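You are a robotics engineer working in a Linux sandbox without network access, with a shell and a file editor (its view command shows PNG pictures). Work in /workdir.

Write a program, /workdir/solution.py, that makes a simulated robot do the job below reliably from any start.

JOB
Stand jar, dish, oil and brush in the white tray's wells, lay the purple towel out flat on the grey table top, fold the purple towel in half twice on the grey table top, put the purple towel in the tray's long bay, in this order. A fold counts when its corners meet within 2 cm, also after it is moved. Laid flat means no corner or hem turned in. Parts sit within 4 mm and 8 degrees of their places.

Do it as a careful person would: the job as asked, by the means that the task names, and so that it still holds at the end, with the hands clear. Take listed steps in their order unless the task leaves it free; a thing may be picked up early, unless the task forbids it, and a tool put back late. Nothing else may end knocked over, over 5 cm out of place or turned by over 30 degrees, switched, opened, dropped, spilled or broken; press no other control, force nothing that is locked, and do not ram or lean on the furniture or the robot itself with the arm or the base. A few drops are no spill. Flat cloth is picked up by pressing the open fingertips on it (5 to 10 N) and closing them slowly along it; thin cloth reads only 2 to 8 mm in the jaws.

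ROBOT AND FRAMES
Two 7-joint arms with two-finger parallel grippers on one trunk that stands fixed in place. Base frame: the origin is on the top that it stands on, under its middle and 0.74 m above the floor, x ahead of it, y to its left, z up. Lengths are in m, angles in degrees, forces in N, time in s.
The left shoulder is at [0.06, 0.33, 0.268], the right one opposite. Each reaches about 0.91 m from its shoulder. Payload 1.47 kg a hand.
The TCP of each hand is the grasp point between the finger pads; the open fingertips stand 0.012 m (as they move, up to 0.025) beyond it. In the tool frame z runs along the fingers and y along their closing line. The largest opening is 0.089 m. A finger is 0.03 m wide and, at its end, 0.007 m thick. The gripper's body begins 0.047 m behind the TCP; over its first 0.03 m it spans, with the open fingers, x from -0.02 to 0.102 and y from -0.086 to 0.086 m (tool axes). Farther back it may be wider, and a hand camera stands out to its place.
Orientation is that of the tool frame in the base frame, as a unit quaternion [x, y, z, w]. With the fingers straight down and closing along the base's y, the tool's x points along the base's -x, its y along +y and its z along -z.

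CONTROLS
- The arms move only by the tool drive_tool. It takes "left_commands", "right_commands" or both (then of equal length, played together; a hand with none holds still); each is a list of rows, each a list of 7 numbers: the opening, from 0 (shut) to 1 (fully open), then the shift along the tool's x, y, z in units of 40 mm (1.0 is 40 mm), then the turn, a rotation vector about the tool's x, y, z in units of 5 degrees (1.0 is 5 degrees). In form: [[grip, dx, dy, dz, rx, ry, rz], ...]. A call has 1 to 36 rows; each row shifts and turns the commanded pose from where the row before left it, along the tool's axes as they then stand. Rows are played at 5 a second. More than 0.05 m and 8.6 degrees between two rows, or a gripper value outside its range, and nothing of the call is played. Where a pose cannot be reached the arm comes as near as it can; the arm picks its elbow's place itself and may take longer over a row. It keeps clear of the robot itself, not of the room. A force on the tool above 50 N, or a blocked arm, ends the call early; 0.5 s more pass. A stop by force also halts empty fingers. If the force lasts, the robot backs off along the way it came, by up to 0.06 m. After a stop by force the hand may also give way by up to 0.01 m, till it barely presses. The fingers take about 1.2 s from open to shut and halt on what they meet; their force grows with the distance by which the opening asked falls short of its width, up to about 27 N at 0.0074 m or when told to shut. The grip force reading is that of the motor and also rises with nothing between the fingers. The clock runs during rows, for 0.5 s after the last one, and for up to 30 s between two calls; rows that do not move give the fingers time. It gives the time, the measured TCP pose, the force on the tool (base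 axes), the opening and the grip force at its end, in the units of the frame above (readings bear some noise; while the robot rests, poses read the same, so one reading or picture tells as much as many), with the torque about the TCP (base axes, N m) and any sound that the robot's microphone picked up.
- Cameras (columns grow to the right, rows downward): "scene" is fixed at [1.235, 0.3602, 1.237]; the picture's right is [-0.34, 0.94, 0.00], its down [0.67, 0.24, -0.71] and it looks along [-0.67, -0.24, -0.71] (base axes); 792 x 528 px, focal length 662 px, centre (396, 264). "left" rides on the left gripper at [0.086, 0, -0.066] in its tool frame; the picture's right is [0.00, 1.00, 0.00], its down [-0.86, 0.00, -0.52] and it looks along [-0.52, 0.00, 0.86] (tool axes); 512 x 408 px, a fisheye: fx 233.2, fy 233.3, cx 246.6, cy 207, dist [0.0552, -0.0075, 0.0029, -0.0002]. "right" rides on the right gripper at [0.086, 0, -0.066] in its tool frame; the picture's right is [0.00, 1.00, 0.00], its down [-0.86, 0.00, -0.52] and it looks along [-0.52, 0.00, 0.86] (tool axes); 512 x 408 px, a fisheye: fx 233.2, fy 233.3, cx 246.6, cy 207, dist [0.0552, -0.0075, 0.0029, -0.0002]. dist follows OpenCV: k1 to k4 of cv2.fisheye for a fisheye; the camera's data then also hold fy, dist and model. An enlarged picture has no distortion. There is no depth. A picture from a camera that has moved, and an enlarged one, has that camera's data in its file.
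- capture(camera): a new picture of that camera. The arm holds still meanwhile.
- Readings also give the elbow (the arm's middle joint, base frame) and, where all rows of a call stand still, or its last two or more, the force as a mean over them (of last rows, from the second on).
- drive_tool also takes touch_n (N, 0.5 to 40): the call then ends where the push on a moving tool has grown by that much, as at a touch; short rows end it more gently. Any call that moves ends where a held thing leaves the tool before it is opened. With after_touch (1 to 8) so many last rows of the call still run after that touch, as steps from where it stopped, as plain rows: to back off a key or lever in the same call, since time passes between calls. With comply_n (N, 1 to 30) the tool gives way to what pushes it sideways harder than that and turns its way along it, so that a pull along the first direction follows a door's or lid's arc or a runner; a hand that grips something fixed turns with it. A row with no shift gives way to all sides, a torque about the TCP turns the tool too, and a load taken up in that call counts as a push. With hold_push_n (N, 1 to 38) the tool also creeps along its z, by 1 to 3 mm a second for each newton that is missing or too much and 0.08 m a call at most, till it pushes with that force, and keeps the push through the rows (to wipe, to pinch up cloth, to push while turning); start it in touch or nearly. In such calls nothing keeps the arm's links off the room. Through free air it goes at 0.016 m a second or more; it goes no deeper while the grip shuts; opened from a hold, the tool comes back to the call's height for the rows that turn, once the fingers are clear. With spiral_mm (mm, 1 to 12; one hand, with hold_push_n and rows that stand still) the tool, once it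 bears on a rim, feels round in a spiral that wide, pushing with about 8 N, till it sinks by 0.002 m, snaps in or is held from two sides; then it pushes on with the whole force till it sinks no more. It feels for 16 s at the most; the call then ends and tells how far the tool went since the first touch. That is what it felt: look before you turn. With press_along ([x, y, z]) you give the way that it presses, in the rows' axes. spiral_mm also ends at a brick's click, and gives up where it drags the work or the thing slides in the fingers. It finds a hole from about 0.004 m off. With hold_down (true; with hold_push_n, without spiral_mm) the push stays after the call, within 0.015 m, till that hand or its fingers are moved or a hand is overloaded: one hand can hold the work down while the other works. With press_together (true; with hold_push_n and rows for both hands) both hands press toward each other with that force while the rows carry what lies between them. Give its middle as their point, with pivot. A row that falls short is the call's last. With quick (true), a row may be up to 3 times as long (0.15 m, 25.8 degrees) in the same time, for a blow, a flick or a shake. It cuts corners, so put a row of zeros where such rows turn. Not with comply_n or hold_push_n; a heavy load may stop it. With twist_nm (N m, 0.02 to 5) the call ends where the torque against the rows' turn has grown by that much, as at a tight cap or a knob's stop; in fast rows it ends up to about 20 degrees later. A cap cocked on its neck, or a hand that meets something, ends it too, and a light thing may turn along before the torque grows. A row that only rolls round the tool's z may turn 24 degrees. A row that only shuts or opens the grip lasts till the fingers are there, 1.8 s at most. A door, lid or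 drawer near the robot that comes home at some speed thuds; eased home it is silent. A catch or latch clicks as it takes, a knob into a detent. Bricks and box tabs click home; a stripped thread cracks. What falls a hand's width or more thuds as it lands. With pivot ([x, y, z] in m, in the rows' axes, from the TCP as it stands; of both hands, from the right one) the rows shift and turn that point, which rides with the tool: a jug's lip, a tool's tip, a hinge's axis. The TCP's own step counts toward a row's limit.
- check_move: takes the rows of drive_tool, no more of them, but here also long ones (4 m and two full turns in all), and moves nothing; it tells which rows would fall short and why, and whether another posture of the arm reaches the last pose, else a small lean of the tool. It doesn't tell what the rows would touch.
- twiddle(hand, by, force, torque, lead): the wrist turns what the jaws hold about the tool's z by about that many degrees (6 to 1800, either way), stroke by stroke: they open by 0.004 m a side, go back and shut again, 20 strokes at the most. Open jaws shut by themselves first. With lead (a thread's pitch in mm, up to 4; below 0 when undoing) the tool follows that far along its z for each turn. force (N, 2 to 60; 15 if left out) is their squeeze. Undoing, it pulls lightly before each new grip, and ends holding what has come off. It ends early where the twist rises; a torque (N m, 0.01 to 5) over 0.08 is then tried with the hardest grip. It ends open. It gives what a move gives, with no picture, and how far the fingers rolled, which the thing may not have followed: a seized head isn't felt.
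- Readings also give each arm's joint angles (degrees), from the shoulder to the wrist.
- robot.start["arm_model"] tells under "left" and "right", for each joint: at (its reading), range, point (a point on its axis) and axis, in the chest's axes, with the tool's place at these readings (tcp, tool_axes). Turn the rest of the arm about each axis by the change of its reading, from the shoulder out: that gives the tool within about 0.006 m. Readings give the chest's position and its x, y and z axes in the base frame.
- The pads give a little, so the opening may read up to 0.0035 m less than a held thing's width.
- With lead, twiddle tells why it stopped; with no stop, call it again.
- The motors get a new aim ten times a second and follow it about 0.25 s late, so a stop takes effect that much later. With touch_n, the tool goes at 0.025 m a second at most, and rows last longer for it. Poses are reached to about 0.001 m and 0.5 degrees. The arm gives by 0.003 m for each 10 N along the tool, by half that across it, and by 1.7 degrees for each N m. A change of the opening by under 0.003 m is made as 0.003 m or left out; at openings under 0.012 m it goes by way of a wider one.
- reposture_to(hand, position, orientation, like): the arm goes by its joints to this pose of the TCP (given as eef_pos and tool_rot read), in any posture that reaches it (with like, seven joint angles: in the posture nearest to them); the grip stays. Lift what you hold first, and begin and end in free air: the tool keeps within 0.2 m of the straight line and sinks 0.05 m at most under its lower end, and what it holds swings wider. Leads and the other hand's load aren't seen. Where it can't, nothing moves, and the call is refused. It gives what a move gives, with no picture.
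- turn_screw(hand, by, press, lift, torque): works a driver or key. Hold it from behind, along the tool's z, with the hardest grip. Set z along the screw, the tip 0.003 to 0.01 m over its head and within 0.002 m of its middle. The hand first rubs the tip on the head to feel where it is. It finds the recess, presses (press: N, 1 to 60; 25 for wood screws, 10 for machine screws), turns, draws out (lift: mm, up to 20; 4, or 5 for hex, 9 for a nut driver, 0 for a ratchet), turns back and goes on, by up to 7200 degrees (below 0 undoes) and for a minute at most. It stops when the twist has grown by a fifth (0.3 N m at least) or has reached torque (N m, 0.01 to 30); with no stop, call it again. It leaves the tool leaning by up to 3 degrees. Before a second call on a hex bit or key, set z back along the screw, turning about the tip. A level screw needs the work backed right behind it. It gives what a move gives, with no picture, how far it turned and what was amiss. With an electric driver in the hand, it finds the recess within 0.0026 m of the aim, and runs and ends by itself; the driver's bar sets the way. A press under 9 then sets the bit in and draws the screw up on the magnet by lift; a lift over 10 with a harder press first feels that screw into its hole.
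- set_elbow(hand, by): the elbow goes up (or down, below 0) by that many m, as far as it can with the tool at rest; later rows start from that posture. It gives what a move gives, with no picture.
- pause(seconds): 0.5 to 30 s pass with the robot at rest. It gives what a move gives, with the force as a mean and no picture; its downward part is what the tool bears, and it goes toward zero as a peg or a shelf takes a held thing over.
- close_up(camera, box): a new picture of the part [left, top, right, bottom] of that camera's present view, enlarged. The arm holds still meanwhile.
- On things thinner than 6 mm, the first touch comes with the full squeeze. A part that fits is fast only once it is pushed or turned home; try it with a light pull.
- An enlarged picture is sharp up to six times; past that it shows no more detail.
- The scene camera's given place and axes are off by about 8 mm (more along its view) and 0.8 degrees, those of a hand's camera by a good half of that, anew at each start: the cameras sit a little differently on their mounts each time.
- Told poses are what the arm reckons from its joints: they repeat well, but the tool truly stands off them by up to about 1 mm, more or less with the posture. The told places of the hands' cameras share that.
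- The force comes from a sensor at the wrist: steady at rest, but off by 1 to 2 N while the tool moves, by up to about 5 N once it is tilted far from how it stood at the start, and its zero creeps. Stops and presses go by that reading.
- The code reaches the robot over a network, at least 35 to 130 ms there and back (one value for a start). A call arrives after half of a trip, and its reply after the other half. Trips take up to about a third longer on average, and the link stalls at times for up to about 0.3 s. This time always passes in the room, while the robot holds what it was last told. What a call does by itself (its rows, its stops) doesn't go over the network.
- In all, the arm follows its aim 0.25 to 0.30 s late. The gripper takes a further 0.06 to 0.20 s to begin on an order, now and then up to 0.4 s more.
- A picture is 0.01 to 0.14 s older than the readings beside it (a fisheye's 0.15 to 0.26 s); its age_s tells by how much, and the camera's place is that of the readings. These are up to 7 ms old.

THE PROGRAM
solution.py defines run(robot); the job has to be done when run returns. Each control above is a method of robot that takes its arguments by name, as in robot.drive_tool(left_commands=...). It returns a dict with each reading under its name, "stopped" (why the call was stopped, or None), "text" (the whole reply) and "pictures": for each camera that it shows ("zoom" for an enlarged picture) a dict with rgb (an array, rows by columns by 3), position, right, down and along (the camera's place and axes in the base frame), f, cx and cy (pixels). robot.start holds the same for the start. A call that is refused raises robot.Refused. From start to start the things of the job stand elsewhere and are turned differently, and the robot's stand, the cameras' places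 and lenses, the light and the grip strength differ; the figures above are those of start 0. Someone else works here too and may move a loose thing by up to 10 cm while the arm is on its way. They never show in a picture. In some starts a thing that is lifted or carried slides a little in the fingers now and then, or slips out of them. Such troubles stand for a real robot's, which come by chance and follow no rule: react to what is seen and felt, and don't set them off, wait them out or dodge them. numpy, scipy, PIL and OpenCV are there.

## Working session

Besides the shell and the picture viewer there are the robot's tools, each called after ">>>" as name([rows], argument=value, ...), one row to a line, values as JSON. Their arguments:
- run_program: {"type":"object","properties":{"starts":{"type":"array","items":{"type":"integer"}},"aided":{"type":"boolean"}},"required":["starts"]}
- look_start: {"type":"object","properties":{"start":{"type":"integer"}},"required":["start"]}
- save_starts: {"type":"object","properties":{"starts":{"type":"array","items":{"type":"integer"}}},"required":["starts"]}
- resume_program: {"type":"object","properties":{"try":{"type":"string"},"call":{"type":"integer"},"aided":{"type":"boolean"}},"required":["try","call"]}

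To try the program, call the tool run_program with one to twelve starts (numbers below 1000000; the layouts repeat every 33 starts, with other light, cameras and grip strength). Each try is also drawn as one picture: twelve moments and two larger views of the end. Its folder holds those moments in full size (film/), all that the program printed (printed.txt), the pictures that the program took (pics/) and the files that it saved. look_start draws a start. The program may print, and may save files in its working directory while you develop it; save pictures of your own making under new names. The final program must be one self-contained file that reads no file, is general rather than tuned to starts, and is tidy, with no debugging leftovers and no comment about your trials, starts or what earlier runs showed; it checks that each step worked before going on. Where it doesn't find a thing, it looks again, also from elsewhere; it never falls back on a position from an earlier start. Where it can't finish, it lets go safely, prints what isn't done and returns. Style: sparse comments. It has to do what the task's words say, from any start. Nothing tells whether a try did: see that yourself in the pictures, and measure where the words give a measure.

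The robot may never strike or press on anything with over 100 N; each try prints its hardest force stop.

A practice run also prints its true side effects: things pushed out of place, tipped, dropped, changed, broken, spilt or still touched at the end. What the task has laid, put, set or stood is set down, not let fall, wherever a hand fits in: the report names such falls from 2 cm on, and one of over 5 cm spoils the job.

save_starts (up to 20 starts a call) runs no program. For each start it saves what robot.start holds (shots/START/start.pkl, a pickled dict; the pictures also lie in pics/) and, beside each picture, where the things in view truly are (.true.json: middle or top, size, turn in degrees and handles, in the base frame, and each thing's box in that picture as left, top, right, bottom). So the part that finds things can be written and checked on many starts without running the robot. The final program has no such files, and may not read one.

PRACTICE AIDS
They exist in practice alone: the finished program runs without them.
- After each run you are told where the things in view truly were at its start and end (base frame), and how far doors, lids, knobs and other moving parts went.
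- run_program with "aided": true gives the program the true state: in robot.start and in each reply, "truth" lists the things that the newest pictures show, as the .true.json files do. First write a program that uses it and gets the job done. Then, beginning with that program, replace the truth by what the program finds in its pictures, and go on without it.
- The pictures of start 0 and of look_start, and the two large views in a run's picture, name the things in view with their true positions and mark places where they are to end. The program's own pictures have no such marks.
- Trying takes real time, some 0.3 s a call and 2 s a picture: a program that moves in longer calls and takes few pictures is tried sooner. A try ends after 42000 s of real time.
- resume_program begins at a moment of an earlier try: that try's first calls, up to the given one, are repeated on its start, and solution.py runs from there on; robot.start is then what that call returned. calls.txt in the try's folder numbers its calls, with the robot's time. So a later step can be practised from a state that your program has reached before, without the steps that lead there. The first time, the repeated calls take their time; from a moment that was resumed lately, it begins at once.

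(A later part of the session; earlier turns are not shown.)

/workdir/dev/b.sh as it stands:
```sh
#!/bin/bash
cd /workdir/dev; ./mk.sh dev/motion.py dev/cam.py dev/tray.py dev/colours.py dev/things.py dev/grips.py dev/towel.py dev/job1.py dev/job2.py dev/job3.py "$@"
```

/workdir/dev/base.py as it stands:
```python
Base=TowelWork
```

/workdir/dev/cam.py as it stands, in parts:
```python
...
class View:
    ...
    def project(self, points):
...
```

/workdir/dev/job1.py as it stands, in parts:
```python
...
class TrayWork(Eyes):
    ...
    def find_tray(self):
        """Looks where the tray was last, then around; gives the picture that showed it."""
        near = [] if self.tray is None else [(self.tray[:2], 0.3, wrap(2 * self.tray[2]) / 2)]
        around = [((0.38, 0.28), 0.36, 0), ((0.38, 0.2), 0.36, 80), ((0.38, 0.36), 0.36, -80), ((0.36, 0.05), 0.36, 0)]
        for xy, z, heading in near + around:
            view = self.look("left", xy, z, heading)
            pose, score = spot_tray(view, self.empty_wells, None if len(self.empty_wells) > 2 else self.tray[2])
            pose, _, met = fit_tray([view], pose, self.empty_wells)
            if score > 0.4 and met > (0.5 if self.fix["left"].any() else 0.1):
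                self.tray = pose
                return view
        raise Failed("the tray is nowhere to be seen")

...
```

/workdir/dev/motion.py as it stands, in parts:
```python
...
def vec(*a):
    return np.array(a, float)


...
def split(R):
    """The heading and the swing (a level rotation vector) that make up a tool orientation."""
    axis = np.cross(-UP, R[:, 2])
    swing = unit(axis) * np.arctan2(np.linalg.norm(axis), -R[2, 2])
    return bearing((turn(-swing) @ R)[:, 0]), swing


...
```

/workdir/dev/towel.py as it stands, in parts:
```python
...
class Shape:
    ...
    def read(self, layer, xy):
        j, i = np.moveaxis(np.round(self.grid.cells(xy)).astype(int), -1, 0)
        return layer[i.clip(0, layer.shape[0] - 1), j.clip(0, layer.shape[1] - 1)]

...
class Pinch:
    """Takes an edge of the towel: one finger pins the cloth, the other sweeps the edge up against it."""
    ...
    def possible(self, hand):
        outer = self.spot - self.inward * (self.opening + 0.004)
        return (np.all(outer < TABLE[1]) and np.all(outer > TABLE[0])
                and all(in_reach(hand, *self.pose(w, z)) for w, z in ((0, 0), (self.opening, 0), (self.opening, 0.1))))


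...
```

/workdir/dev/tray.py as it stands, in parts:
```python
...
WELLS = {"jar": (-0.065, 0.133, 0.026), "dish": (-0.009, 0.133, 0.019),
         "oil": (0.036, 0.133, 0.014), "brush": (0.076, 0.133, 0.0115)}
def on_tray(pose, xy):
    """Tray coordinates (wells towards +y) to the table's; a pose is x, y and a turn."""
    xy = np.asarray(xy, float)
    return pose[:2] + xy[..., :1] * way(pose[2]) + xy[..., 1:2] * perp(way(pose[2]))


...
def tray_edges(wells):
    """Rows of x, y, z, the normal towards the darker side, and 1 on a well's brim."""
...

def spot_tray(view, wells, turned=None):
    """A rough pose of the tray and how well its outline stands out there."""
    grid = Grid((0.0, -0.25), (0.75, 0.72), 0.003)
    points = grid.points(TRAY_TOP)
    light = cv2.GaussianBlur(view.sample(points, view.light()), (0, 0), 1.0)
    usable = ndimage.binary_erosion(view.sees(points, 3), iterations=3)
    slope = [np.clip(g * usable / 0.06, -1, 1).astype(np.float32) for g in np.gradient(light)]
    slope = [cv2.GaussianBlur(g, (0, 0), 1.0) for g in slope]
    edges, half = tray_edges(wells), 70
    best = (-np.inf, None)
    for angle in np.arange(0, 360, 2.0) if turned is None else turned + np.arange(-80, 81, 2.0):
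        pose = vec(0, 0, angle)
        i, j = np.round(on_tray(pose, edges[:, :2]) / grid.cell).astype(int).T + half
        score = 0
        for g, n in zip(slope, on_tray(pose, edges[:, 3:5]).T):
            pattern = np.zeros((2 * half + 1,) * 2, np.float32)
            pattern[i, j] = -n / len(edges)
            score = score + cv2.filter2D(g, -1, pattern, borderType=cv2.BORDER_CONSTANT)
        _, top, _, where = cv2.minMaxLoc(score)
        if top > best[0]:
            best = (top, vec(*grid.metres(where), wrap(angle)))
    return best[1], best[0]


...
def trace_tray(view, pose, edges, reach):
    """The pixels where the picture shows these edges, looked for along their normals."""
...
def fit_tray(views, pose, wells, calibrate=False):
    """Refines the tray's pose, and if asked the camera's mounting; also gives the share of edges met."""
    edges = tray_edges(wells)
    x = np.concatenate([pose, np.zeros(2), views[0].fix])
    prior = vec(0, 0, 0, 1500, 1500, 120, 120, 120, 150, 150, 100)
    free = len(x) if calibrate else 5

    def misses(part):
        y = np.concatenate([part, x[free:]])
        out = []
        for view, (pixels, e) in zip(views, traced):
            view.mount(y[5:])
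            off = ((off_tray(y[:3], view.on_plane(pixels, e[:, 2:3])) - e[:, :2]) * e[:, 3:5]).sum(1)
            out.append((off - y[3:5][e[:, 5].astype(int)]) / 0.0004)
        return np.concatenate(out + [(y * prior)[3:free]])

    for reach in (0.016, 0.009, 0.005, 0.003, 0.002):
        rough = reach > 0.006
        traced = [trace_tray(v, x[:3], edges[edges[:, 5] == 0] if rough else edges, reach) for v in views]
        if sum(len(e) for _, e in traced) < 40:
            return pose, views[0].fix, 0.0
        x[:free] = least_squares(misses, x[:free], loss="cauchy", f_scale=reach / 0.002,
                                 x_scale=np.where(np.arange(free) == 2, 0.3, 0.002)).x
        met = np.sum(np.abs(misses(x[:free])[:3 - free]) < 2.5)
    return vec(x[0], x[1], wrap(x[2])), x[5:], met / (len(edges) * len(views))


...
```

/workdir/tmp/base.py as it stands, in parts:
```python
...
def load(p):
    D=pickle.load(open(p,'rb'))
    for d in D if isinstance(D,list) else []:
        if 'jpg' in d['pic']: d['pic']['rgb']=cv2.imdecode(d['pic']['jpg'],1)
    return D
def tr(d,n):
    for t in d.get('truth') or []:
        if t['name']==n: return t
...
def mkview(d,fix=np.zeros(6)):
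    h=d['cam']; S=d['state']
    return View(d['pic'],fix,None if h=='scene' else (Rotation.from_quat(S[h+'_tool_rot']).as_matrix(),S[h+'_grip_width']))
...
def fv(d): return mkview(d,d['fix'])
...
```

```bash
cd /workdir && for s in 0 8 24 2; do grep -E "^ (sharp)" runs/058_start$s/log.txt | head -4 | tr '\n' ' '; echo; grep -B1 FLAT runs/058_start$s/log.txt | head -1 | cut -c20-260; done; cat tmp/base.py; cat > tmp/cal.py <<'E'
exec(open('/workdir/tmp/base.py').read())
D=load('/workdir/runs/%s/views.pkl'%sys.argv[1])
print([(d['n'],d['cam'][0]) for d in D[:16]])
k=int(sys.argv[2])
vs=[fv(d) for d in D[k:k+4]]
print(D[k]['tray'], tr(D[k],'manicure tray')['centre'])
pose,fix,met=fit_tray(vs,D[k]['tray'],list(WELLS),calibrate=True); print(pose,fix,met)
ims=[]
for v in vs:
    im=np.ascontiguousarray(v.rgb[...,::-1]); e=tray_edges(list(WELLS))
    for p in v.project(np.column_stack([on_tray(pose,e[:,:2]),e[:,2]])): cv2.circle(im,tuple(p.round().astype(int).tolist()),0,(0,0,255),-1)
    for p in trace_tray(v,pose,e,0.002)[0]: cv2.circle(im,tuple(p.round().astype(int).tolist()),1,(0,255,0),-1)
    ims.append(im)
cv2.imwrite('/workdir/tmp/a.jpg',np.vstack([np.hstack(ims[:2]),np.hstack(ims[2:])]))
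E
python3 tmp/cal.py 058_start1 1
```

```text
 sharp right [312, -196] was [4, 4] true [3, 2, 3]  sharp right [592, -188] was [-4, 4] true [-1, 4, 3]  sharp left [577, 230] was [-3, -2] true [0, -2, 8]  sharp left [297, 223] was [4, -3] true [2, 0, 3] 
m]  cover 1.01 size [283, 429] sides [271, 412, 274, 413] dent 14 [3 e1]1.2 [2 e2]1.5 [1 e3]1.5 [0 e1]1.7 | TRUE [[299, 223, 3], [577, 228, 8], [591, -184, 3], [315, -194, 3]] top 9 open 1.00 spread 501
 sharp right [313, -198] was [6, 2] true [3, 2, 3]  sharp right [592, -187] was [-2, 6] true [-1, 3, 3]  sharp left [576, 229] was [-4, -3] true [0, -2, 8]  sharp left [296, 223] was [4, -4] true [3, 0, 3] 
m]  cover 1.00 size [281, 428] sides [271, 409, 272, 416] dent 13 [1 e3]1.3 [3 e3]1.3 [2 e1]1.4 [0 e3]1.6 | TRUE [[299, 223, 3], [576, 227, 8], [591, -184, 3], [316, -196, 3]] top 8 open 1.00 spread 501
 sharp right [313, -204] was [5, 3] true [4, 3, 3]  sharp right [594, -192] was [-5, 4] true [-1, 4, 3]  sharp left [573, 223] was [-3, -2] true [2, 0, 8]  sharp left [294, 218] was [3, -3] true [5, 0, 3] 
m]  cover 0.99 size [280, 429] sides [272, 410, 272, 416] dent 13 [2 e3]1.1 [0 e3]1.2 [3 e0]1.3 [1 e4]1.5 | TRUE [[299, 218, 3], [575, 223, 8], [593, -188, 3], [317, -201, 3]] top 8 open 1.00 spread 501
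 sharp right [315, -196] was [4, 3] true [4, 2, 3]  sharp right [594, -187] was [-3, 4] true [-1, 4, 3]  sharp left [578, 229] was [-3, 0] true [2, -1, 9]  sharp left [300, 225] was [3, -4] true [4, 0, 3] 
m]  cover 1.00 size [281, 429] sides [271, 412, 272, 414] dent 12 [1 e5]1.4 [3 e1]1.5 [0 e3]1.6 [2 e1]1.7 | TRUE [[304, 225, 3], [580, 228, 9], [593, -183, 3], [319, -194, 3]] top 9 open 1.00 spread 500
import pickle,glob,sys,time
exec(open('/workdir/dev/motion.py').read()); exec(open('/workdir/dev/cam.py').read())
np.set_printoptions(precision=4, suppress=True, linewidth=200)
def load(p):
    D=pickle.load(open(p,'rb'))
    for d in D if isinstance(D,list) else []:
        if 'jpg' in d['pic']: d['pic']['rgb']=cv2.imdecode(d['pic']['jpg'],1)
    return D
def tr(d,n):
    for t in d.get('truth') or []:
        if t['name']==n: return t
exec(open('/workdir/dev/tray.py').read())
def mkview(d,fix=np.zeros(6)):
    h=d['cam']; S=d['state']
    return View(d['pic'],fix,None if h=='scene' else (Rotation.from_quat(S[h+'_tool_rot']).as_matrix(),S[h+'_grip_width']))
NAMES={'jar':'hand cream jar','dish':'dappen dish','oil':'cuticle oil bottle','brush':'dust brush'}
def truths(D):
    T={}
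    for d in D:
        for t in d.get('truth') or []: T.setdefault(t['name'],t)
    return T
def fv(d): return mkview(d,d['fix'])
exec(open('/workdir/dev/colours.py').read()); exec(open('/workdir/dev/things.py').read())
TRAY0=vec(0.39,0.25,0)
exec(open('/workdir/dev/grips.py').read())
AM=load('/workdir/shots/0/start.pkl')['arm_model']
def fk(h,j):
    m=AM[h]; R=np.eye(3); t=np.zeros(3); pts=[]
    for a0,a,pt,ax in zip(m['at'],j,m['point'],m['axis']):
        pt=np.array(pt); pts.append(R@pt+t+vec(0,0,0.268)); Q=turn(np.radians(a-a0)*np.array(ax)); t=t+R@(pt-Q@pt); R=R@Q
    return np.array(pts+[R@np.array(m['tcp'])+t+vec(0,0,0.268)])
exec(open('/workdir/dev/towel.py').read())
[(4, 'l'), (7, 'l'), (10, 'l'), (13, 'l'), (16, 'l'), (19, 'l'), (22, 'l'), (25, 'l'), (28, 'l'), (31, 'l'), (34, 'l'), (37, 'l'), (40, 'l'), (43, 'l'), (46, 'l'), (49, 'l')]
[  0.3737   0.3207 127.9421] [0.381, 0.318, 0.009]
[  0.3729   0.3222 118.088 ] [ 0.0074 -0.0615  0.1579  0.0027  0.006  -0.011 ] 0.5871212121212122
```

View /workdir/tmp/a.jpg

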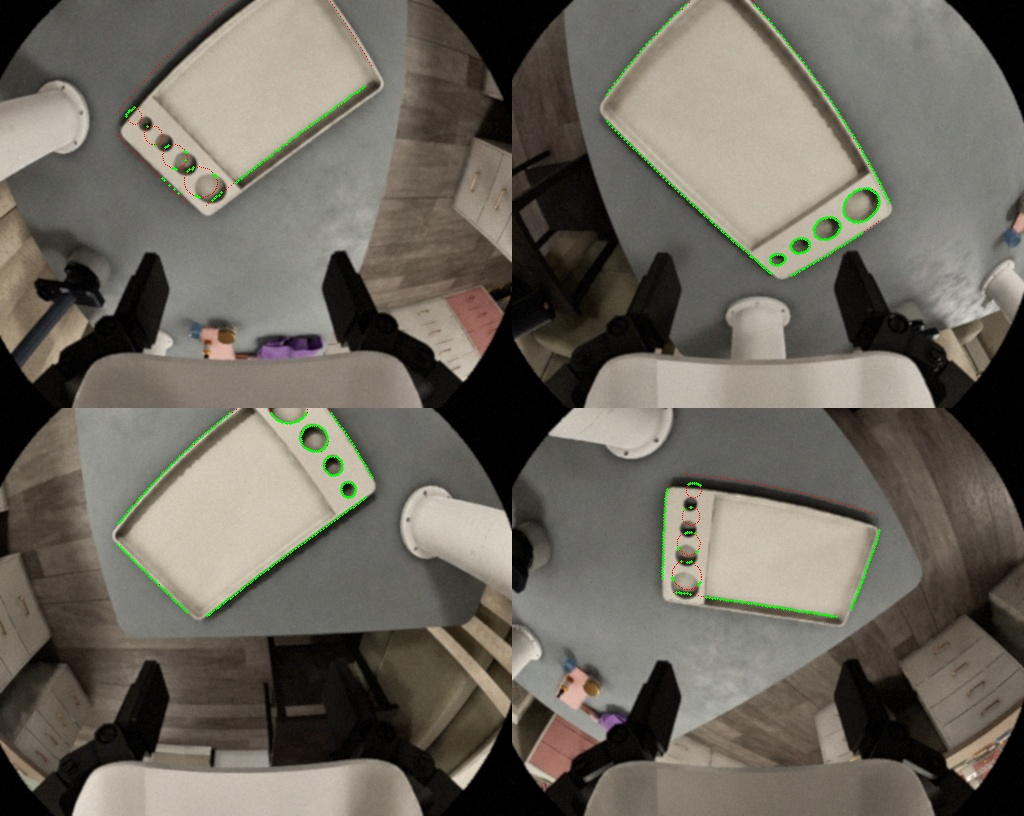

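```bash
cd /workdir && python3 - <<'E'
p='dev/tray.py'; s=open(p).read()
s=s.replace('''def spot_tray(view, wells, turned=None):''','''def spot_tray(view, wells, turned=0, within=180):''')
s=s.replace('''np.arange(0, 360, 2.0) if turned is None else turned + np.arange(-80, 81, 2.0):''','''turned + np.arange(-within, within + 1, 2.0):''')
s=s.replace('''        rough = reach > 0.006
        traced = [trace_tray(v, x[:3], edges[edges[:, 5] == 0] if rough else edges, reach) for v in views]
''','''        if calibrate and reach > 0.01:
            alone = [fit_tray([v], spot_tray(v, wells, pose[2], 4)[0], wells)[0] for v in views]
            traced = [trace_tray(v, own, edges, 0.004) for v, own in zip(views, alone)]
        elif not calibrate or reach < 0.006:
            traced = [trace_tray(v, x[:3], edges[edges[:, 5] == 0] if reach > 0.006 else edges, reach) for v in views]
''')
open(p,'w').write(s)
p='dev/job1.py'; s=open(p).read()
s=s.replace('''spot_tray(view, self.empty_wells, None if len(self.empty_wells) > 2 else self.tray[2])''','''spot_tray(view, self.empty_wells, *(() if len(self.empty_wells) > 2 else (self.tray[2], 80)))''')
open(p,'w').write(s)
E
cat > tmp/cal2.py <<'E'
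exec(open('/workdir/tmp/base.py').read())
rng=np.random.default_rng(0); seen=set()
for p in sorted(glob.glob('/workdir/runs/*/views.pkl'))[::-1]:
    st=p.split('_start')[-1].split('/')[0]
    if st in seen: continue
    D=load(p)
    if not isinstance(D,list) or len(D)<9 or D[1].get('tray') is None or D[1].get('n')!=7: continue
    seen.add(st); o=st
    for k in (1,5):
        if len({d['cam'] for d in D[k:k+4]})>1 or (k==5 and D[5]['cam']=='left'): continue
        res=[]
        for j in range(3):
            f0=rng.normal(size=6)*vec(.008,.008,.008,.003,.003,.003)*(j>0)
            t=time.process_time()
            pose,fix,met=fit_tray([mkview(d,f0) for d in D[k:k+4]],D[k]['tray'],list(WELLS),calibrate=True); res.append((fix,met))
        o+=' | '+' '.join('%.2f'%m for f,m in res)+' d%.1f'%(1000*np.ptp([f for f,m in res],axis=0).max())
    print(o,'%.1fs'%(time.process_time()-t),flush=True)
E
python3 tmp/cal2.py
```

```text
9 | 0.91 0.91 0.91 d0.0 | 0.80 0.80 0.80 d0.0 0.9s
8 | 0.96 0.96 0.96 d0.1 | 0.87 0.87 0.87 d0.0 0.9s
6 | 0.87 0.87 0.87 d0.0 | 0.83 0.83 0.83 d0.1 1.0s
5 | 0.87 0.87 0.87 d0.0 | 0.82 0.82 0.82 d0.0 0.9s
27 | 0.89 0.89 0.89 d0.1 | 0.89 0.89 0.89 d0.0 0.9s
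24 | 0.87 0.87 0.87 d0.0 | 0.75 0.75 0.75 d0.1 1.0s
2 | 0.83 0.83 0.83 d0.1 | 0.84 0.84 0.84 d0.1 0.9s
16 | 0.79 0.79 0.79 d0.0 | 0.86 0.86 0.86 d0.4 1.2s
12 | 0.85 0.85 0.85 d0.1 | 0.79 0.79 0.79 d0.0 0.8s
10 | 0.98 0.98 0.98 d0.1 | 0.81 0.81 0.81 d0.0 1.0s
1 | 0.88 0.88 0.88 d0.0 1.0s
0 | 0.97 0.97 0.97 d0.0 | 0.85 0.85 0.61 d16.3 1.3s
26 | 0.84 0.84 0.84 d0.1 | 0.90 0.90 0.90 d0.0 0.9s
30 | 0.79 0.79 0.79 d0.1 | 0.94 0.94 0.94 d0.1 0.9s
21 | 0.89 0.89 0.89 d0.0 | 0.86 0.86 0.86 d0.0 0.9s
3 | 0.83 0.83 0.83 d0.1 | 0.85 0.85 0.85 d0.2 1.0s
11 | 0.99 0.99 0.99 d0.1 | 0.75 0.75 0.75 d0.0 0.9s
7 | 0.89 0.89 0.89 d0.0 | 0.76 0.76 0.76 d0.0 0.9s
```

```bash
cd /workdir && cat tmp/tc2.py; python3 - <<'E'
exec(open('/workdir/tmp/base.py').read())
D=load('/workdir/runs/058_start0/views.pkl'); print([(d['n'],d['tag']) for d in D if d['tag'] in('corner','mark')])
E
grep -h calibrated runs/05[4-8]*/log.txt | sed -E 's/.*array\(\[//; s/\]\)//; s/ //g' | python3 -c "
import sys,numpy as np; a=np.array([eval(l) for l in sys.stdin]); print(np.abs(a).max(0),a.std(0))"
```

```text
# usage: tc2.py run:n,run:n corner half cols [size]
exec(open('/workdir/tmp/base.py').read())
ims=[]; k=sys.argv[2]; H=int(sys.argv[3]); S=int(sys.argv[5]) if len(sys.argv)>5 else 256; cache={}
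for rn in sys.argv[1].split(','):
  r,*ns=rn.split(':')
  for d in cache.setdefault(r,load('/workdir/runs/%s/views.pkl'%r)):
    if str(d['n']) in ns:
        v=mkview(d,d['fix'] if d['fix'] is not None else np.zeros(6)); im=np.ascontiguousarray(v.rgb[...,::-1]); T=tr(d,'purple towel')
        P=v.project(np.array(T['own_corners'])); c=P[int(k)] if k!='m' else P.mean(0)
        M=np.array([[S/2/H,0,S/2-c[0]*S/2/H],[0,S/2/H,S/2-c[1]*S/2/H]])
        o=cv2.warpAffine(im,M,(S,S),flags=cv2.INTER_CUBIC)
        for j,p in enumerate(P):
            q=tuple((M@np.r_[p,1]).clip(-999,999).astype(int).tolist()); cv2.circle(o,q,2,(0,255,255),-1); cv2.putText(o,str(j),(q[0]+3,q[1]-3),0,0.4,(0,255,255),1)
        cv2.putText(o,'%s %d'%(r[9:],d['n']),(3,14),0,0.5,(0,255,0),1); ims.append(o)
c=int(sys.argv[4])
while len(ims)%c: ims.append(ims[0]*0)
cv2.imwrite('/workdir/tmp/a.jpg',np.vstack([np.hstack(ims[i:i+c]) for i in range(0,len(ims),c)]))
[(116, 'corner'), (119, 'corner'), (125, 'corner'), (128, 'corner'), (139, 'mark'), (141, 'mark'), (156, 'corner'), (159, 'corner'), (226, 'mark'), (229, 'mark'), (232, 'mark')]Traceback (most recent call last):
  File "<string>", line 2, in <module>
    import sys,numpy as np; a=np.array([eval(l) for l in sys.stdin]); print(np.abs(a).max(0),a.std(0))
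                                        ~~~~^^^
  File "<string>", line 1
    super().calibrate(h);log('calibrated',self.now(),h,repr(self.fix[h)
                                                                      ^
SyntaxError: closing parenthesis ')' does not match opening parenthesis '['
```

```bash
cd /workdir && python3 tmp/tc2.py 058_start0:125:159,058_start8:125:159,058_start2:125:159,058_start24:125:159,058_start5:125:159,058_start12:125:159 1 110 4 300
grep -h ^calibrated runs/05[4-8]*/log.txt | sed -E 's/.*array\(\[//; s/\]\)//; s/ //g' | python3 -c "
import sys,numpy as np; a=np.array([eval(l) for l in sys.stdin]); print(np.abs(a).max(0),a.std(0).round(4))"
```

```text
[0.0143 0.0108 0.0127 0.0061 0.0053 0.0143] [0.0054 0.0052 0.0046 0.0023 0.003  0.0054]
```

View /workdir/tmp/a.jpg

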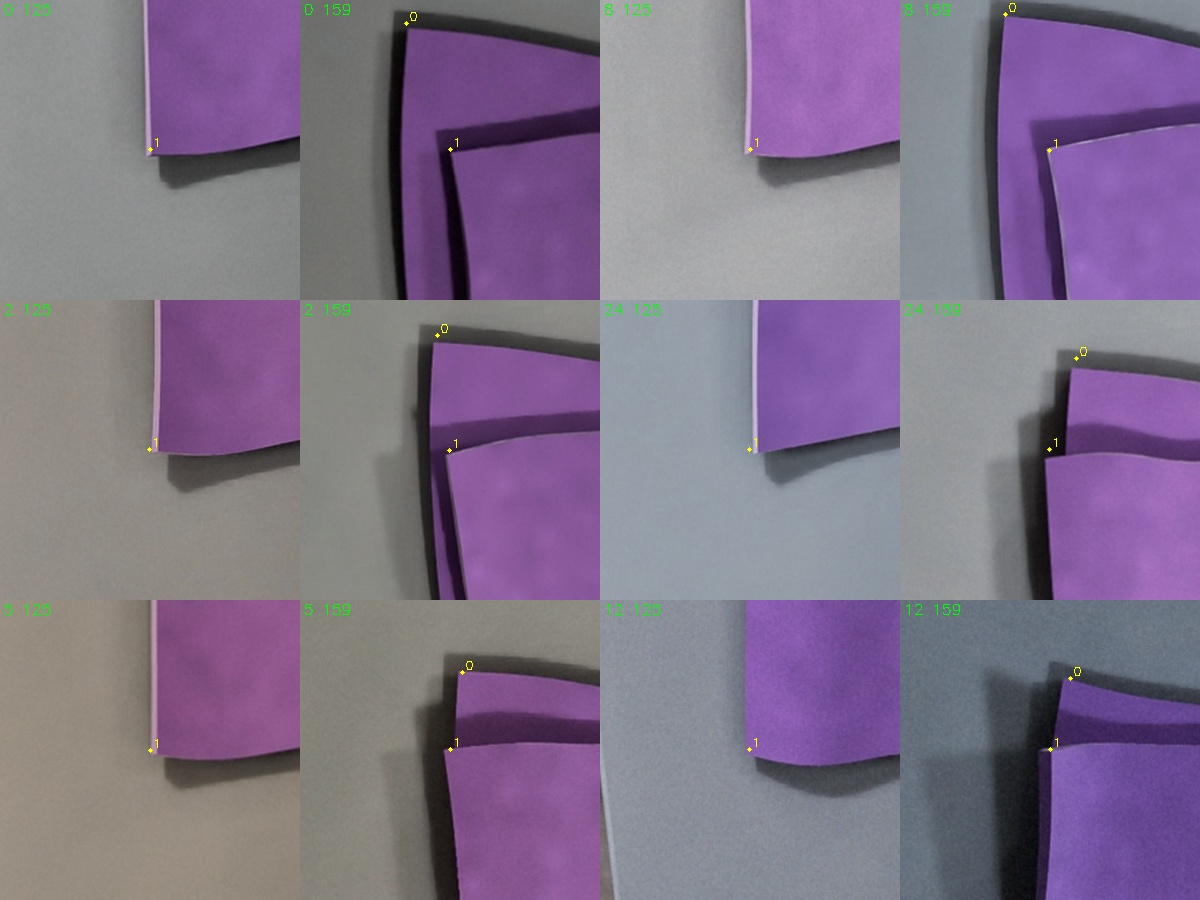

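```bash
cd /workdir && for t in ONCE TWICE STOWED; do echo $t; for d in runs/05[678]*; do grep -B1 "^$t" $d/log.txt | tr '\n' ' ' | sed -E 's/.*cover ([0-9.]+) size (\[[^]]*\]) sides (\[[^]]*\]) dent ([0-9]+).*top ([0-9]+).* 1-0 (\[[^]]*\]) 2-3 (\[[^]]*\])( c0.*| 0-3 (\[[^]]*\]) SPREAD ([0-9]+))? $/\1 \2\3 d\4 t\5 \9\n/; s/, /,/g'; done | paste - - ; done; sed -n 1,60p dev/grips.py
```

```text
ONCE
0.50 [142,428][132,416,132,424] d7 t21 	0.50 [141,428][132,416,130,419] d8 t20 
0.51 [142,428][134,421,133,414] d5 t21 	0.51 [142,428][134,416,131,424] d8 t21 
0.49 [139,425][130,412,127,422] d7 t17 	0.83 [277,420][269,411,121,407] d69 t21 
0.50 [142,427][131,417,131,424] d8 t19 	0.50 [142,427][134,421,130,420] d8 t22 
0.50 [139,428][124,421,131,424] d11 t21 	0.50 [142,425][132,420,129,420] d7 t22 
0.50 [143,430][133,424,131,412] d8 t22 	0.50 [144,428][135,420,129,420] d9 t21 
0.50 [142,426][132,419,130,421] d7 t21 	0.50 [142,427][132,417,131,423] d7 t22 
0.50 [140,427][133,417,131,423] d5 t22 	0.50 [139,428][127,417,133,424] d9 t21 
0.50 [141,427][132,420,134,417] d8 t23 	0.49 [143,427][134,420,134,401] d7 t20 
0.50 [139,430][129,422,128,426] d9 t22 	0.51 [143,429][134,416,130,425] d9 t18 
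0.51 [145,426][133,420,136,420] d8 t20 	0.56 [180,413][83,399,163,408] d64 t53 
0.50 [141,426][135,419,130,420] d7 t19 	0.51 [142,429][133,418,127,426] d10 t19 
0.50 [141,428][132,417,132,425] d7 t19 	0.51 [143,427][132,415,131,425] d8 t18 
0.51 [142,427][132,416,130,425] d9 t18 	0.50 [140,428][128,420,130,425] d8 t22 
0.49 [144,427][133,407,131,423] d12 t19 	
TWICE
0.29 [157,231][131,219,142,226] d16 t29 [-13,-53,6]	0.26 [146,213][128,204,136,210] d8 t36 [4,9,14]
0.27 [150,214][137,202,140,209] d9 t34 [-4,-6,17]	0.30 [155,238][133,226,139,233] d16 t32 [-12,-71,13]
0.29 [154,230][131,220,140,226] d16 t27 [-10,-58,6]	0.26 [146,215][124,199,138,212] d12 t36 [5,-3,17]
0.26 [148,214][138,205,136,205] d7 t36 [-2,-6,18]	0.27 [149,215][140,202,141,209] d5 t43 [4,-12,21]
0.26 [148,212][138,200,138,204] d6 t36 [5,-5,22]	0.26 [145,211][141,203,135,199] d8 t39 [-7,-4,22]
0.26 [146,214][133,200,139,201] d7 t38 [-5,-11,15]	0.26 [145,213][137,202,135,208] d5 t34 [1,-9,22]
0.26 [147,216][137,203,135,207] d8 t34 [4,-11,22]	0.26 [145,215][134,202,136,208] d5 t34 [7,-11,22]
0.26 [149,211][134,200,140,207] d7 t42 [6,-9,12]	0.26 [150,218][130,200,143,208] d12 t36 [9,-6,16]
0.27 [154,211][141,203,140,202] d8 t38 [-2,-7,13]	0.27 [153,212][139,201,148,200] d7 t40 [4,-5,21]
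0.25 [145,211][139,195,138,203] d5 t36 [4,-8,23]	0.25 [145,212][139,192,136,209] d8 t35 [2,-7,22]
0.27 [184,203][88,213,172,192] d41 t49 [2,4,11]	0.26 [152,209][145,200,144,200] d5 t36 [-3,-3,23]
0.25 [147,209][139,197,138,203] d5 t33 [4,-10,23]	0.26 [146,213][136,198,138,207] d5 t35 [4,-9,23]
0.25 [145,212][139,197,137,206] d5 t36 [3,-10,22]	0.25 [146,210][136,196,140,205] d5 t35 [6,-10,22]
0.26 [152,212][140,202,143,204] d9 t41 [-1,-4,16]	0.25 [146,210][138,195,140,201] d6 t35 [3,-10,21]
STOWED
0.29 [159,229][131,220,139,221] d18 t39 [-20,-52,8]	0.26 [145,214][130,204,137,205] d9 t40 [3,7,17]
0.27 [152,213][136,200,137,207] d12 t41 [-10,-2,16]	0.29 [156,228][132,219,139,222] d19 t38 [-18,-53,13]
0.25 [145,212][123,195,140,207] d11 t39 [8,-10,16]	0.26 [148,217][125,205,137,214] d19 t40 [-5,8,17]
0.26 [149,214][143,198,143,200] d8 t44 [-1,-10,19]	0.25 [145,210][136,199,139,199] d7 t38 [7,-6,23]
0.25 [147,209][141,199,135,197] d7 t43 [-8,1,22]	0.26 [149,215][146,198,136,196] d15 t40 [-13,1,14]
0.25 [146,208][138,198,139,199] d6 t37 [2,-8,22]	0.27 [154,213][149,207,137,196] d6 t51 [1,-2,44]
0.26 [147,214][134,200,140,202] d9 t37 [7,-9,21]	0.27 [148,217][127,204,138,208] d15 t43 [-3,11,11]
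0.26 [150,215][133,199,138,201] d11 t40 [8,-1,16]	0.27 [158,212][135,198,143,208] d18 t44 [-9,3,10]
0.26 [150,209][144,198,145,197] d8 t41 [-2,-3,21]	0.26 [153,210][147,200,131,195] d11 t36 [-6,6,20]
0.27 [159,215][141,203,132,211] d14 t40 [-13,18,24]	0.28 [184,210][84,213,175,201] d38 t51 [-1,15,12]
0.27 [157,214][152,206,139,190] d14 t39 [-9,12,21]	0.25 [145,206][139,188,138,200] d8 t37 [1,-12,21]
0.25 [144,207][135,197,132,203] d7 t39 [6,-13,23]	0.25 [145,206][139,195,133,200] d6 t41 [2,-13,21]
0.26 [151,211][146,200,132,194] d11 t38 [-5,5,21]	0.26 [152,209][141,198,147,199] d6 t41 [-3,-4,14]
0.27 [150,215][130,202,137,210] d17 t37 [-5,7,21]	


# ---------------------------------------------------------------- grips

def box_points(low, high, step):
    axes = [np.linspace(a, b, int(np.ceil((b - a) / step)) + 1) for a, b in zip(low, high)]
    points = np.stack(np.meshgrid(*axes), -1).reshape(-1, 3)
    return points[(np.isclose(points, low) | np.isclose(points, high)).any(1)]


HAND_BODY = np.vstack([box_points(*b) for b in (
    ((-0.02, -0.053, -0.08), (0.032, 0.053, -0.047), 0.014), ((-0.038, -0.053, -0.16), (0.039, 0.053, -0.08), 0.027),
    ((-0.058, -0.018, -0.12), (-0.038, 0.018, -0.085), 0.02), ((0.077, -0.014, -0.102), (0.114, 0.014, -0.068), 0.015),
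    ((-0.04, -0.04, -0.3), (0.04, 0.04, -0.16), 0.04))])


def finger_points(width):
    half, tip = width / 2, tip_reach(width)
    knuckle = vec(0, 0.053 + 0.42 * width, -0.04 - 0.33 * width)
    link = np.linspace(vec(0, half + 0.013, tip - 0.045), knuckle, 5)
    one = np.vstack([box_points((-0.016, half, tip - 0.012), (0.016, half + 0.007, tip), 0.008),
                     box_points((-0.016, half, tip - 0.045), (0.016, half + 0.013, tip - 0.012), 0.013)]
                    + [link + vec(x, 0, 0) for x in (-0.018, 0, 0.018)])
    return np.vstack([one, one * vec(1, -1, 1)])


class Room:
    """What a hand has to keep clear of."""

    grid = Grid(TABLE[0], TABLE[1], 0.004)

    def __init__(self):
        self.board = np.zeros(self.grid.shape, bool)
        self.cloth = np.zeros(self.grid.shape, bool)
        self.things = {name: Thing(name) for name in WELLS}

    def learn(self, views):
        for mask, material, z in ((self.board, "board", BOARD_TOP), (self.cloth, "towel", 0.015)):
            points = self.grid.points(z)
            seen = [v.sees(points, 2) & ~v.behind_hand(points) for v in views]
            votes = sum(v.sample(points, v.chance[material]) * s for v, s in zip(views, seen))
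            mask[sum(seen) > 0] = (votes > 0.45 * sum(seen))[sum(seen) > 0]
            mask[:] = ndimage.binary_opening(mask, iterations=2)
        self.board[:] = filled_hull(self.board)

    def survey(self, tray):
        """Prepares the heights of what lies flat, and the distances from the towel's edge."""
        spots = off_tray(tray, self.grid.points(0))
        self.floor = BOARD_TOP * ndimage.binary_dilation(self.board)
        self.floor[(np.abs(spots) < TRAY_HALF + 0.004).all(-1)] = TRAY_TOP
        self.floor[((spots > BAY[0] + 0.004) & (spots < BAY[1] - 0.004)).all(-1)] = BAY_FLOOR
        self.off_cloth = self.grid.cell * (ndimage.distance_transform_edt(~self.cloth) if self.cloth.any() else 99)
        self.off_cloth = self.off_cloth - self.grid.cell * ndimage.distance_transform_edt(self.cloth)

    def read(self, layer, points):
        j, i = np.moveaxis(np.round(self.grid.cells(points)).astype(int), -1, 0)
        return layer[i.clip(0, layer.shape[0] - 1), j.clip(0, layer.shape[1] - 1)]

    def above_floor(self, points):
        return (points[..., 2] - self.read(self.floor, points)).min(-1)
```

```bash
cd /workdir && python3 - <<'E'
exec(open('/workdir/tmp/base.py').read())
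import json
ys=[]
for s in range(33):
    for f in glob.glob('shots/%d/pics/*.true.json'%s):
        T=json.load(open(f)); T=T if isinstance(T,list) else T.get('things',T)
        b=[t for t in T if t['name']=='care board']
        if b:
            b=b[0]; ys.append((s,b)); break
print(len(ys), ys[:1])
for y in (0.2,0.22,0.24,0.26,0.28):
    print(y,[(x,Pinch("two plies", vec(x+0.035,y), vec(0,-1), 180).possible('right'),Pinch("one ply",vec(x+0.279,y-0.024),vec(-1,0),-90).possible('left')) for x in (0.26,0.28,0.3,0.31,0.32,0.34)])
E
sed -n 60,175p dev/grips.py
```

```text
22 [(1, {'name': 'care board', 'centre': [0.265, -0.37, 0.003], 'size': [0.25, 0.09, 0.006], 'yaw': 90.0, 'tilt': 0, 'foot_top_z': [0.0, 0.006], 'box': [224, 256, 335, 293]})]
0.2 [(0.26, True, True), (0.28, True, True), (0.3, True, True), (0.31, True, True), (0.32, True, np.False_), (0.34, True, np.False_)]
0.22 [(0.26, True, True), (0.28, True, True), (0.3, True, True), (0.31, True, True), (0.32, True, np.False_), (0.34, True, np.False_)]
0.24 [(0.26, True, True), (0.28, True, True), (0.3, True, True), (0.31, True, True), (0.32, True, np.False_), (0.34, True, np.False_)]
0.26 [(0.26, True, True), (0.28, True, True), (0.3, True, True), (0.31, True, True), (0.32, True, np.False_), (0.34, False, np.False_)]
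0.28 [(0.26, True, True), (0.28, False, True), (0.3, False, True), (0.31, False, True), (0.32, False, np.False_), (0.34, False, np.False_)]
        return (points[..., 2] - self.read(self.floor, points)).min(-1)

    def gaps(self, points, but=None):
        """How far these points stay from anything rigid, and from the towel."""
        rigid = [np.linalg.norm(points[..., :2] - s, axis=-1) - np.where(points[..., 2] < 0.02, 0.065, 0.052)
                 for s in SHOULDER.values()]
        rigid += [t.distance(points) for t in self.things.values() if t.foot is not None and t is not but]
        inside = self.read(self.off_cloth, points)
        soft = np.maximum(inside, points[..., 2] - np.clip(0.015 - inside, 0.015, 0.055))
        return np.min(rigid, axis=(0, -1)), soft.min(-1)


def filled_hull(mask):
    labels, n = ndimage.label(ndimage.binary_closing(mask, iterations=8))
    if n == 0:
        return mask
    part = np.argwhere(mask & (labels == 1 + np.argmax(np.bincount(labels.ravel())[1:])))
    box = cv2.boxPoints(cv2.minAreaRect(part[:, ::-1].astype(np.float32)))
    return cv2.fillConvexPoly(np.zeros(mask.shape, np.uint8), np.round(box).astype(np.int32), 1) > 0


class Grip:
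    """A hand's pose on a thing, with the thing's foot and axis in the tool's frame once it is held."""

    def __init__(self, hand, thing, p, R, opening, over_foot=0.0, score=0.0):
        self.hand, self.thing, self.p, self.R, self.opening = hand, thing, p, R, opening
        self.over_foot, self.score = over_foot, score
        self.axis = unit((thing.axis @ R) * vec(1, 0, 1))
        self.foot = ((thing.middle - p) @ R) * vec(1, 0, 1) - self.axis * thing.height / 2

    def pose_for(self, foot, axis, heading):
        """The tool's pose that brings the thing to a place; the axis lies in the heading's upright plane."""
        now = np.arctan2(axis[:2] @ way(heading), axis[2])
        lean = np.degrees(np.arctan2(self.axis[0], -self.axis[2]) - now)
        R = tool(heading, wrap(lean), heading)
        return foot - R @ self.foot, R


def plan_grip(room, hand, thing, near=None):
    """The best grip, if asked close to an earlier one; those count more that let the thing be stood up."""
    low, high, width = GRIP_BANDS[thing.name]
    band = thing.foot + np.linspace(low, high, 16)[:, None] * thing.axis
    shifts = np.array([(u, 0, v) for u in np.arange(-0.015, 0.016, 0.003) for v in np.arange(-0.034, 0.016, 0.002)])
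    shut = np.vstack([HAND_BODY, finger_points(width)])
    first = bearing(thing.axis) if not thing.stands else radial(hand, thing.foot)
    found = []
    for heading in first + np.arange(0, 360, 10):
        for lean in (0, 8, -8, 15, -15, 22, -22, 29, -29, 35, -35, 42, -42, 50, 57, 64):
            R = tool(heading, lean, heading)
            skew = abs(R[:, 1] @ thing.axis)
            pitch = np.degrees(np.arccos(-R[:, 2] @ thing.axis))
            if near and Rotation.from_matrix(near.R.T @ R).magnitude() > 0.3:
                continue
            if skew > 0.37 or plain_posture(hand, band[8] - 0.012 * R[:, 2], R)[1] < -4:
                continue
            p = band.mean(0) + shifts @ R.T
            seen = (band - p[:, None]) @ R
            held = ((np.abs(seen[..., 0]) < 0.015) & (np.abs(seen[..., 2] - 0.003) < 0.021)).mean(1) * (high - low)
            above = (p - thing.foot) @ thing.axis + (shut @ (thing.axis @ R)).min()
            palm = ((thing.points() @ R[:, 2]).min() - p @ R[:, 2]) + 0.047
            ok = (held > 0.009) & (p[:, 2] + (shut @ R[2]).min() > 0.002) & (palm > 0.005)
            worth = np.minimum(held, 0.024) * 600 - 150 * np.abs(seen[:, 8, 0]) + 18 * (above > 0.003)
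            for k in np.flatnonzero(ok)[np.argsort(-worth[ok])]:
                if room.above_floor(p[k] + shut @ R.T) > 0.0015:
                    found.append((worth[k] - 12 * skew - (pitch / 40) ** 2 - abs(lean) / 30, p[k], R, above[k], skew))
                    break
    best = None
    for worth, p, R, above, skew in sorted(found, key=lambda f: -f[0]):
        if best and worth < best.score:
            break
        spare = min(plain_posture(hand, p + UP * z, R)[1] for z in (0, HOVER))
        for play in (0.022, 0.012) if spare > 0 else ():
            opening = min(2 * thing.radius + play + skew * thing.height / 2, FULL_OPEN)
            rigid, soft = room.gaps(p + np.vstack([HAND_BODY, finger_points(opening)]) @ R.T, thing)
            score = worth - 100 * (0.022 - play) - max(0.014 - rigid, 0) * 900 - max(0.006 - soft, 0) * 500
            score -= max(10 - spare, 0) * 0.8
            if rigid > 0.002 and (not best or score > best.score):
                best = Grip(hand, thing, p, R, opening, above, score)
    return best


def plan_place(room, grip, upright):
    """A free spot in the middle of the table, to stand the held thing on or to lay it down the handy way round."""
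    hand, thing = grip.hand, grip.thing
    hull = np.vstack([HAND_BODY, finger_points(grip.opening)])
    options = []
    for spot in (vec(x, y) for x in np.arange(0.24, 0.53, 0.04) for y in np.arange(-0.18, 0.11, 0.04)):
        around = np.array([at(spot + r * way(a), 0.005) for a in range(0, 360, 30) for r in (0, 0.03, 0.055)])
        free = min(*room.gaps(around, thing), 0.04)
        if free < 0.005 or room.above_floor(around) < 0.004 or not in_reach("left", at(spot, 0.15), tool(0)):
            continue
        for heading in radial(hand, spot) + np.arange(-160, 161, 20):
            axis = UP if upright else unit(at(way(heading) * np.sign(grip.axis[0]), 0))
            askew = 0 if upright else abs(wrap(bearing(axis) - radial(hand, spot)))
            foot = at(spot, 0) if upright else at(spot, thing.radius) - axis * thing.height / 2
            p, R = grip.pose_for(foot, axis, heading)
            spare = min(plain_posture(hand, p + UP * z, R)[1] for z in (0, HOVER))
            score = 400 * free + min(spare, 15) / 3 - 12 * np.linalg.norm(spot - (0.42, -0.04)) - askew / 12
            score -= abs(wrap(heading - split(grip.R)[0])) / 90
            if spare > 3:
                options.append((score, p, R, foot, axis))
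    best = (-np.inf, None)
    for score, p, R, foot, axis in sorted(options, key=lambda o: -o[0])[:150]:
        score -= 900 * max(0.02 - min(room.gaps(p + hull @ R.T, thing)), -room.above_floor(p + hull @ R.T), 0)
        if score > best[0] and best_arc(hand, (grip.p, grip.R), (p, R))[1] > 0:
            best = (score, (p, R, foot, axis))
    if best[1] is None:
        raise Failed(f"there is no free spot for the {thing.name}")
    return best[1]
```

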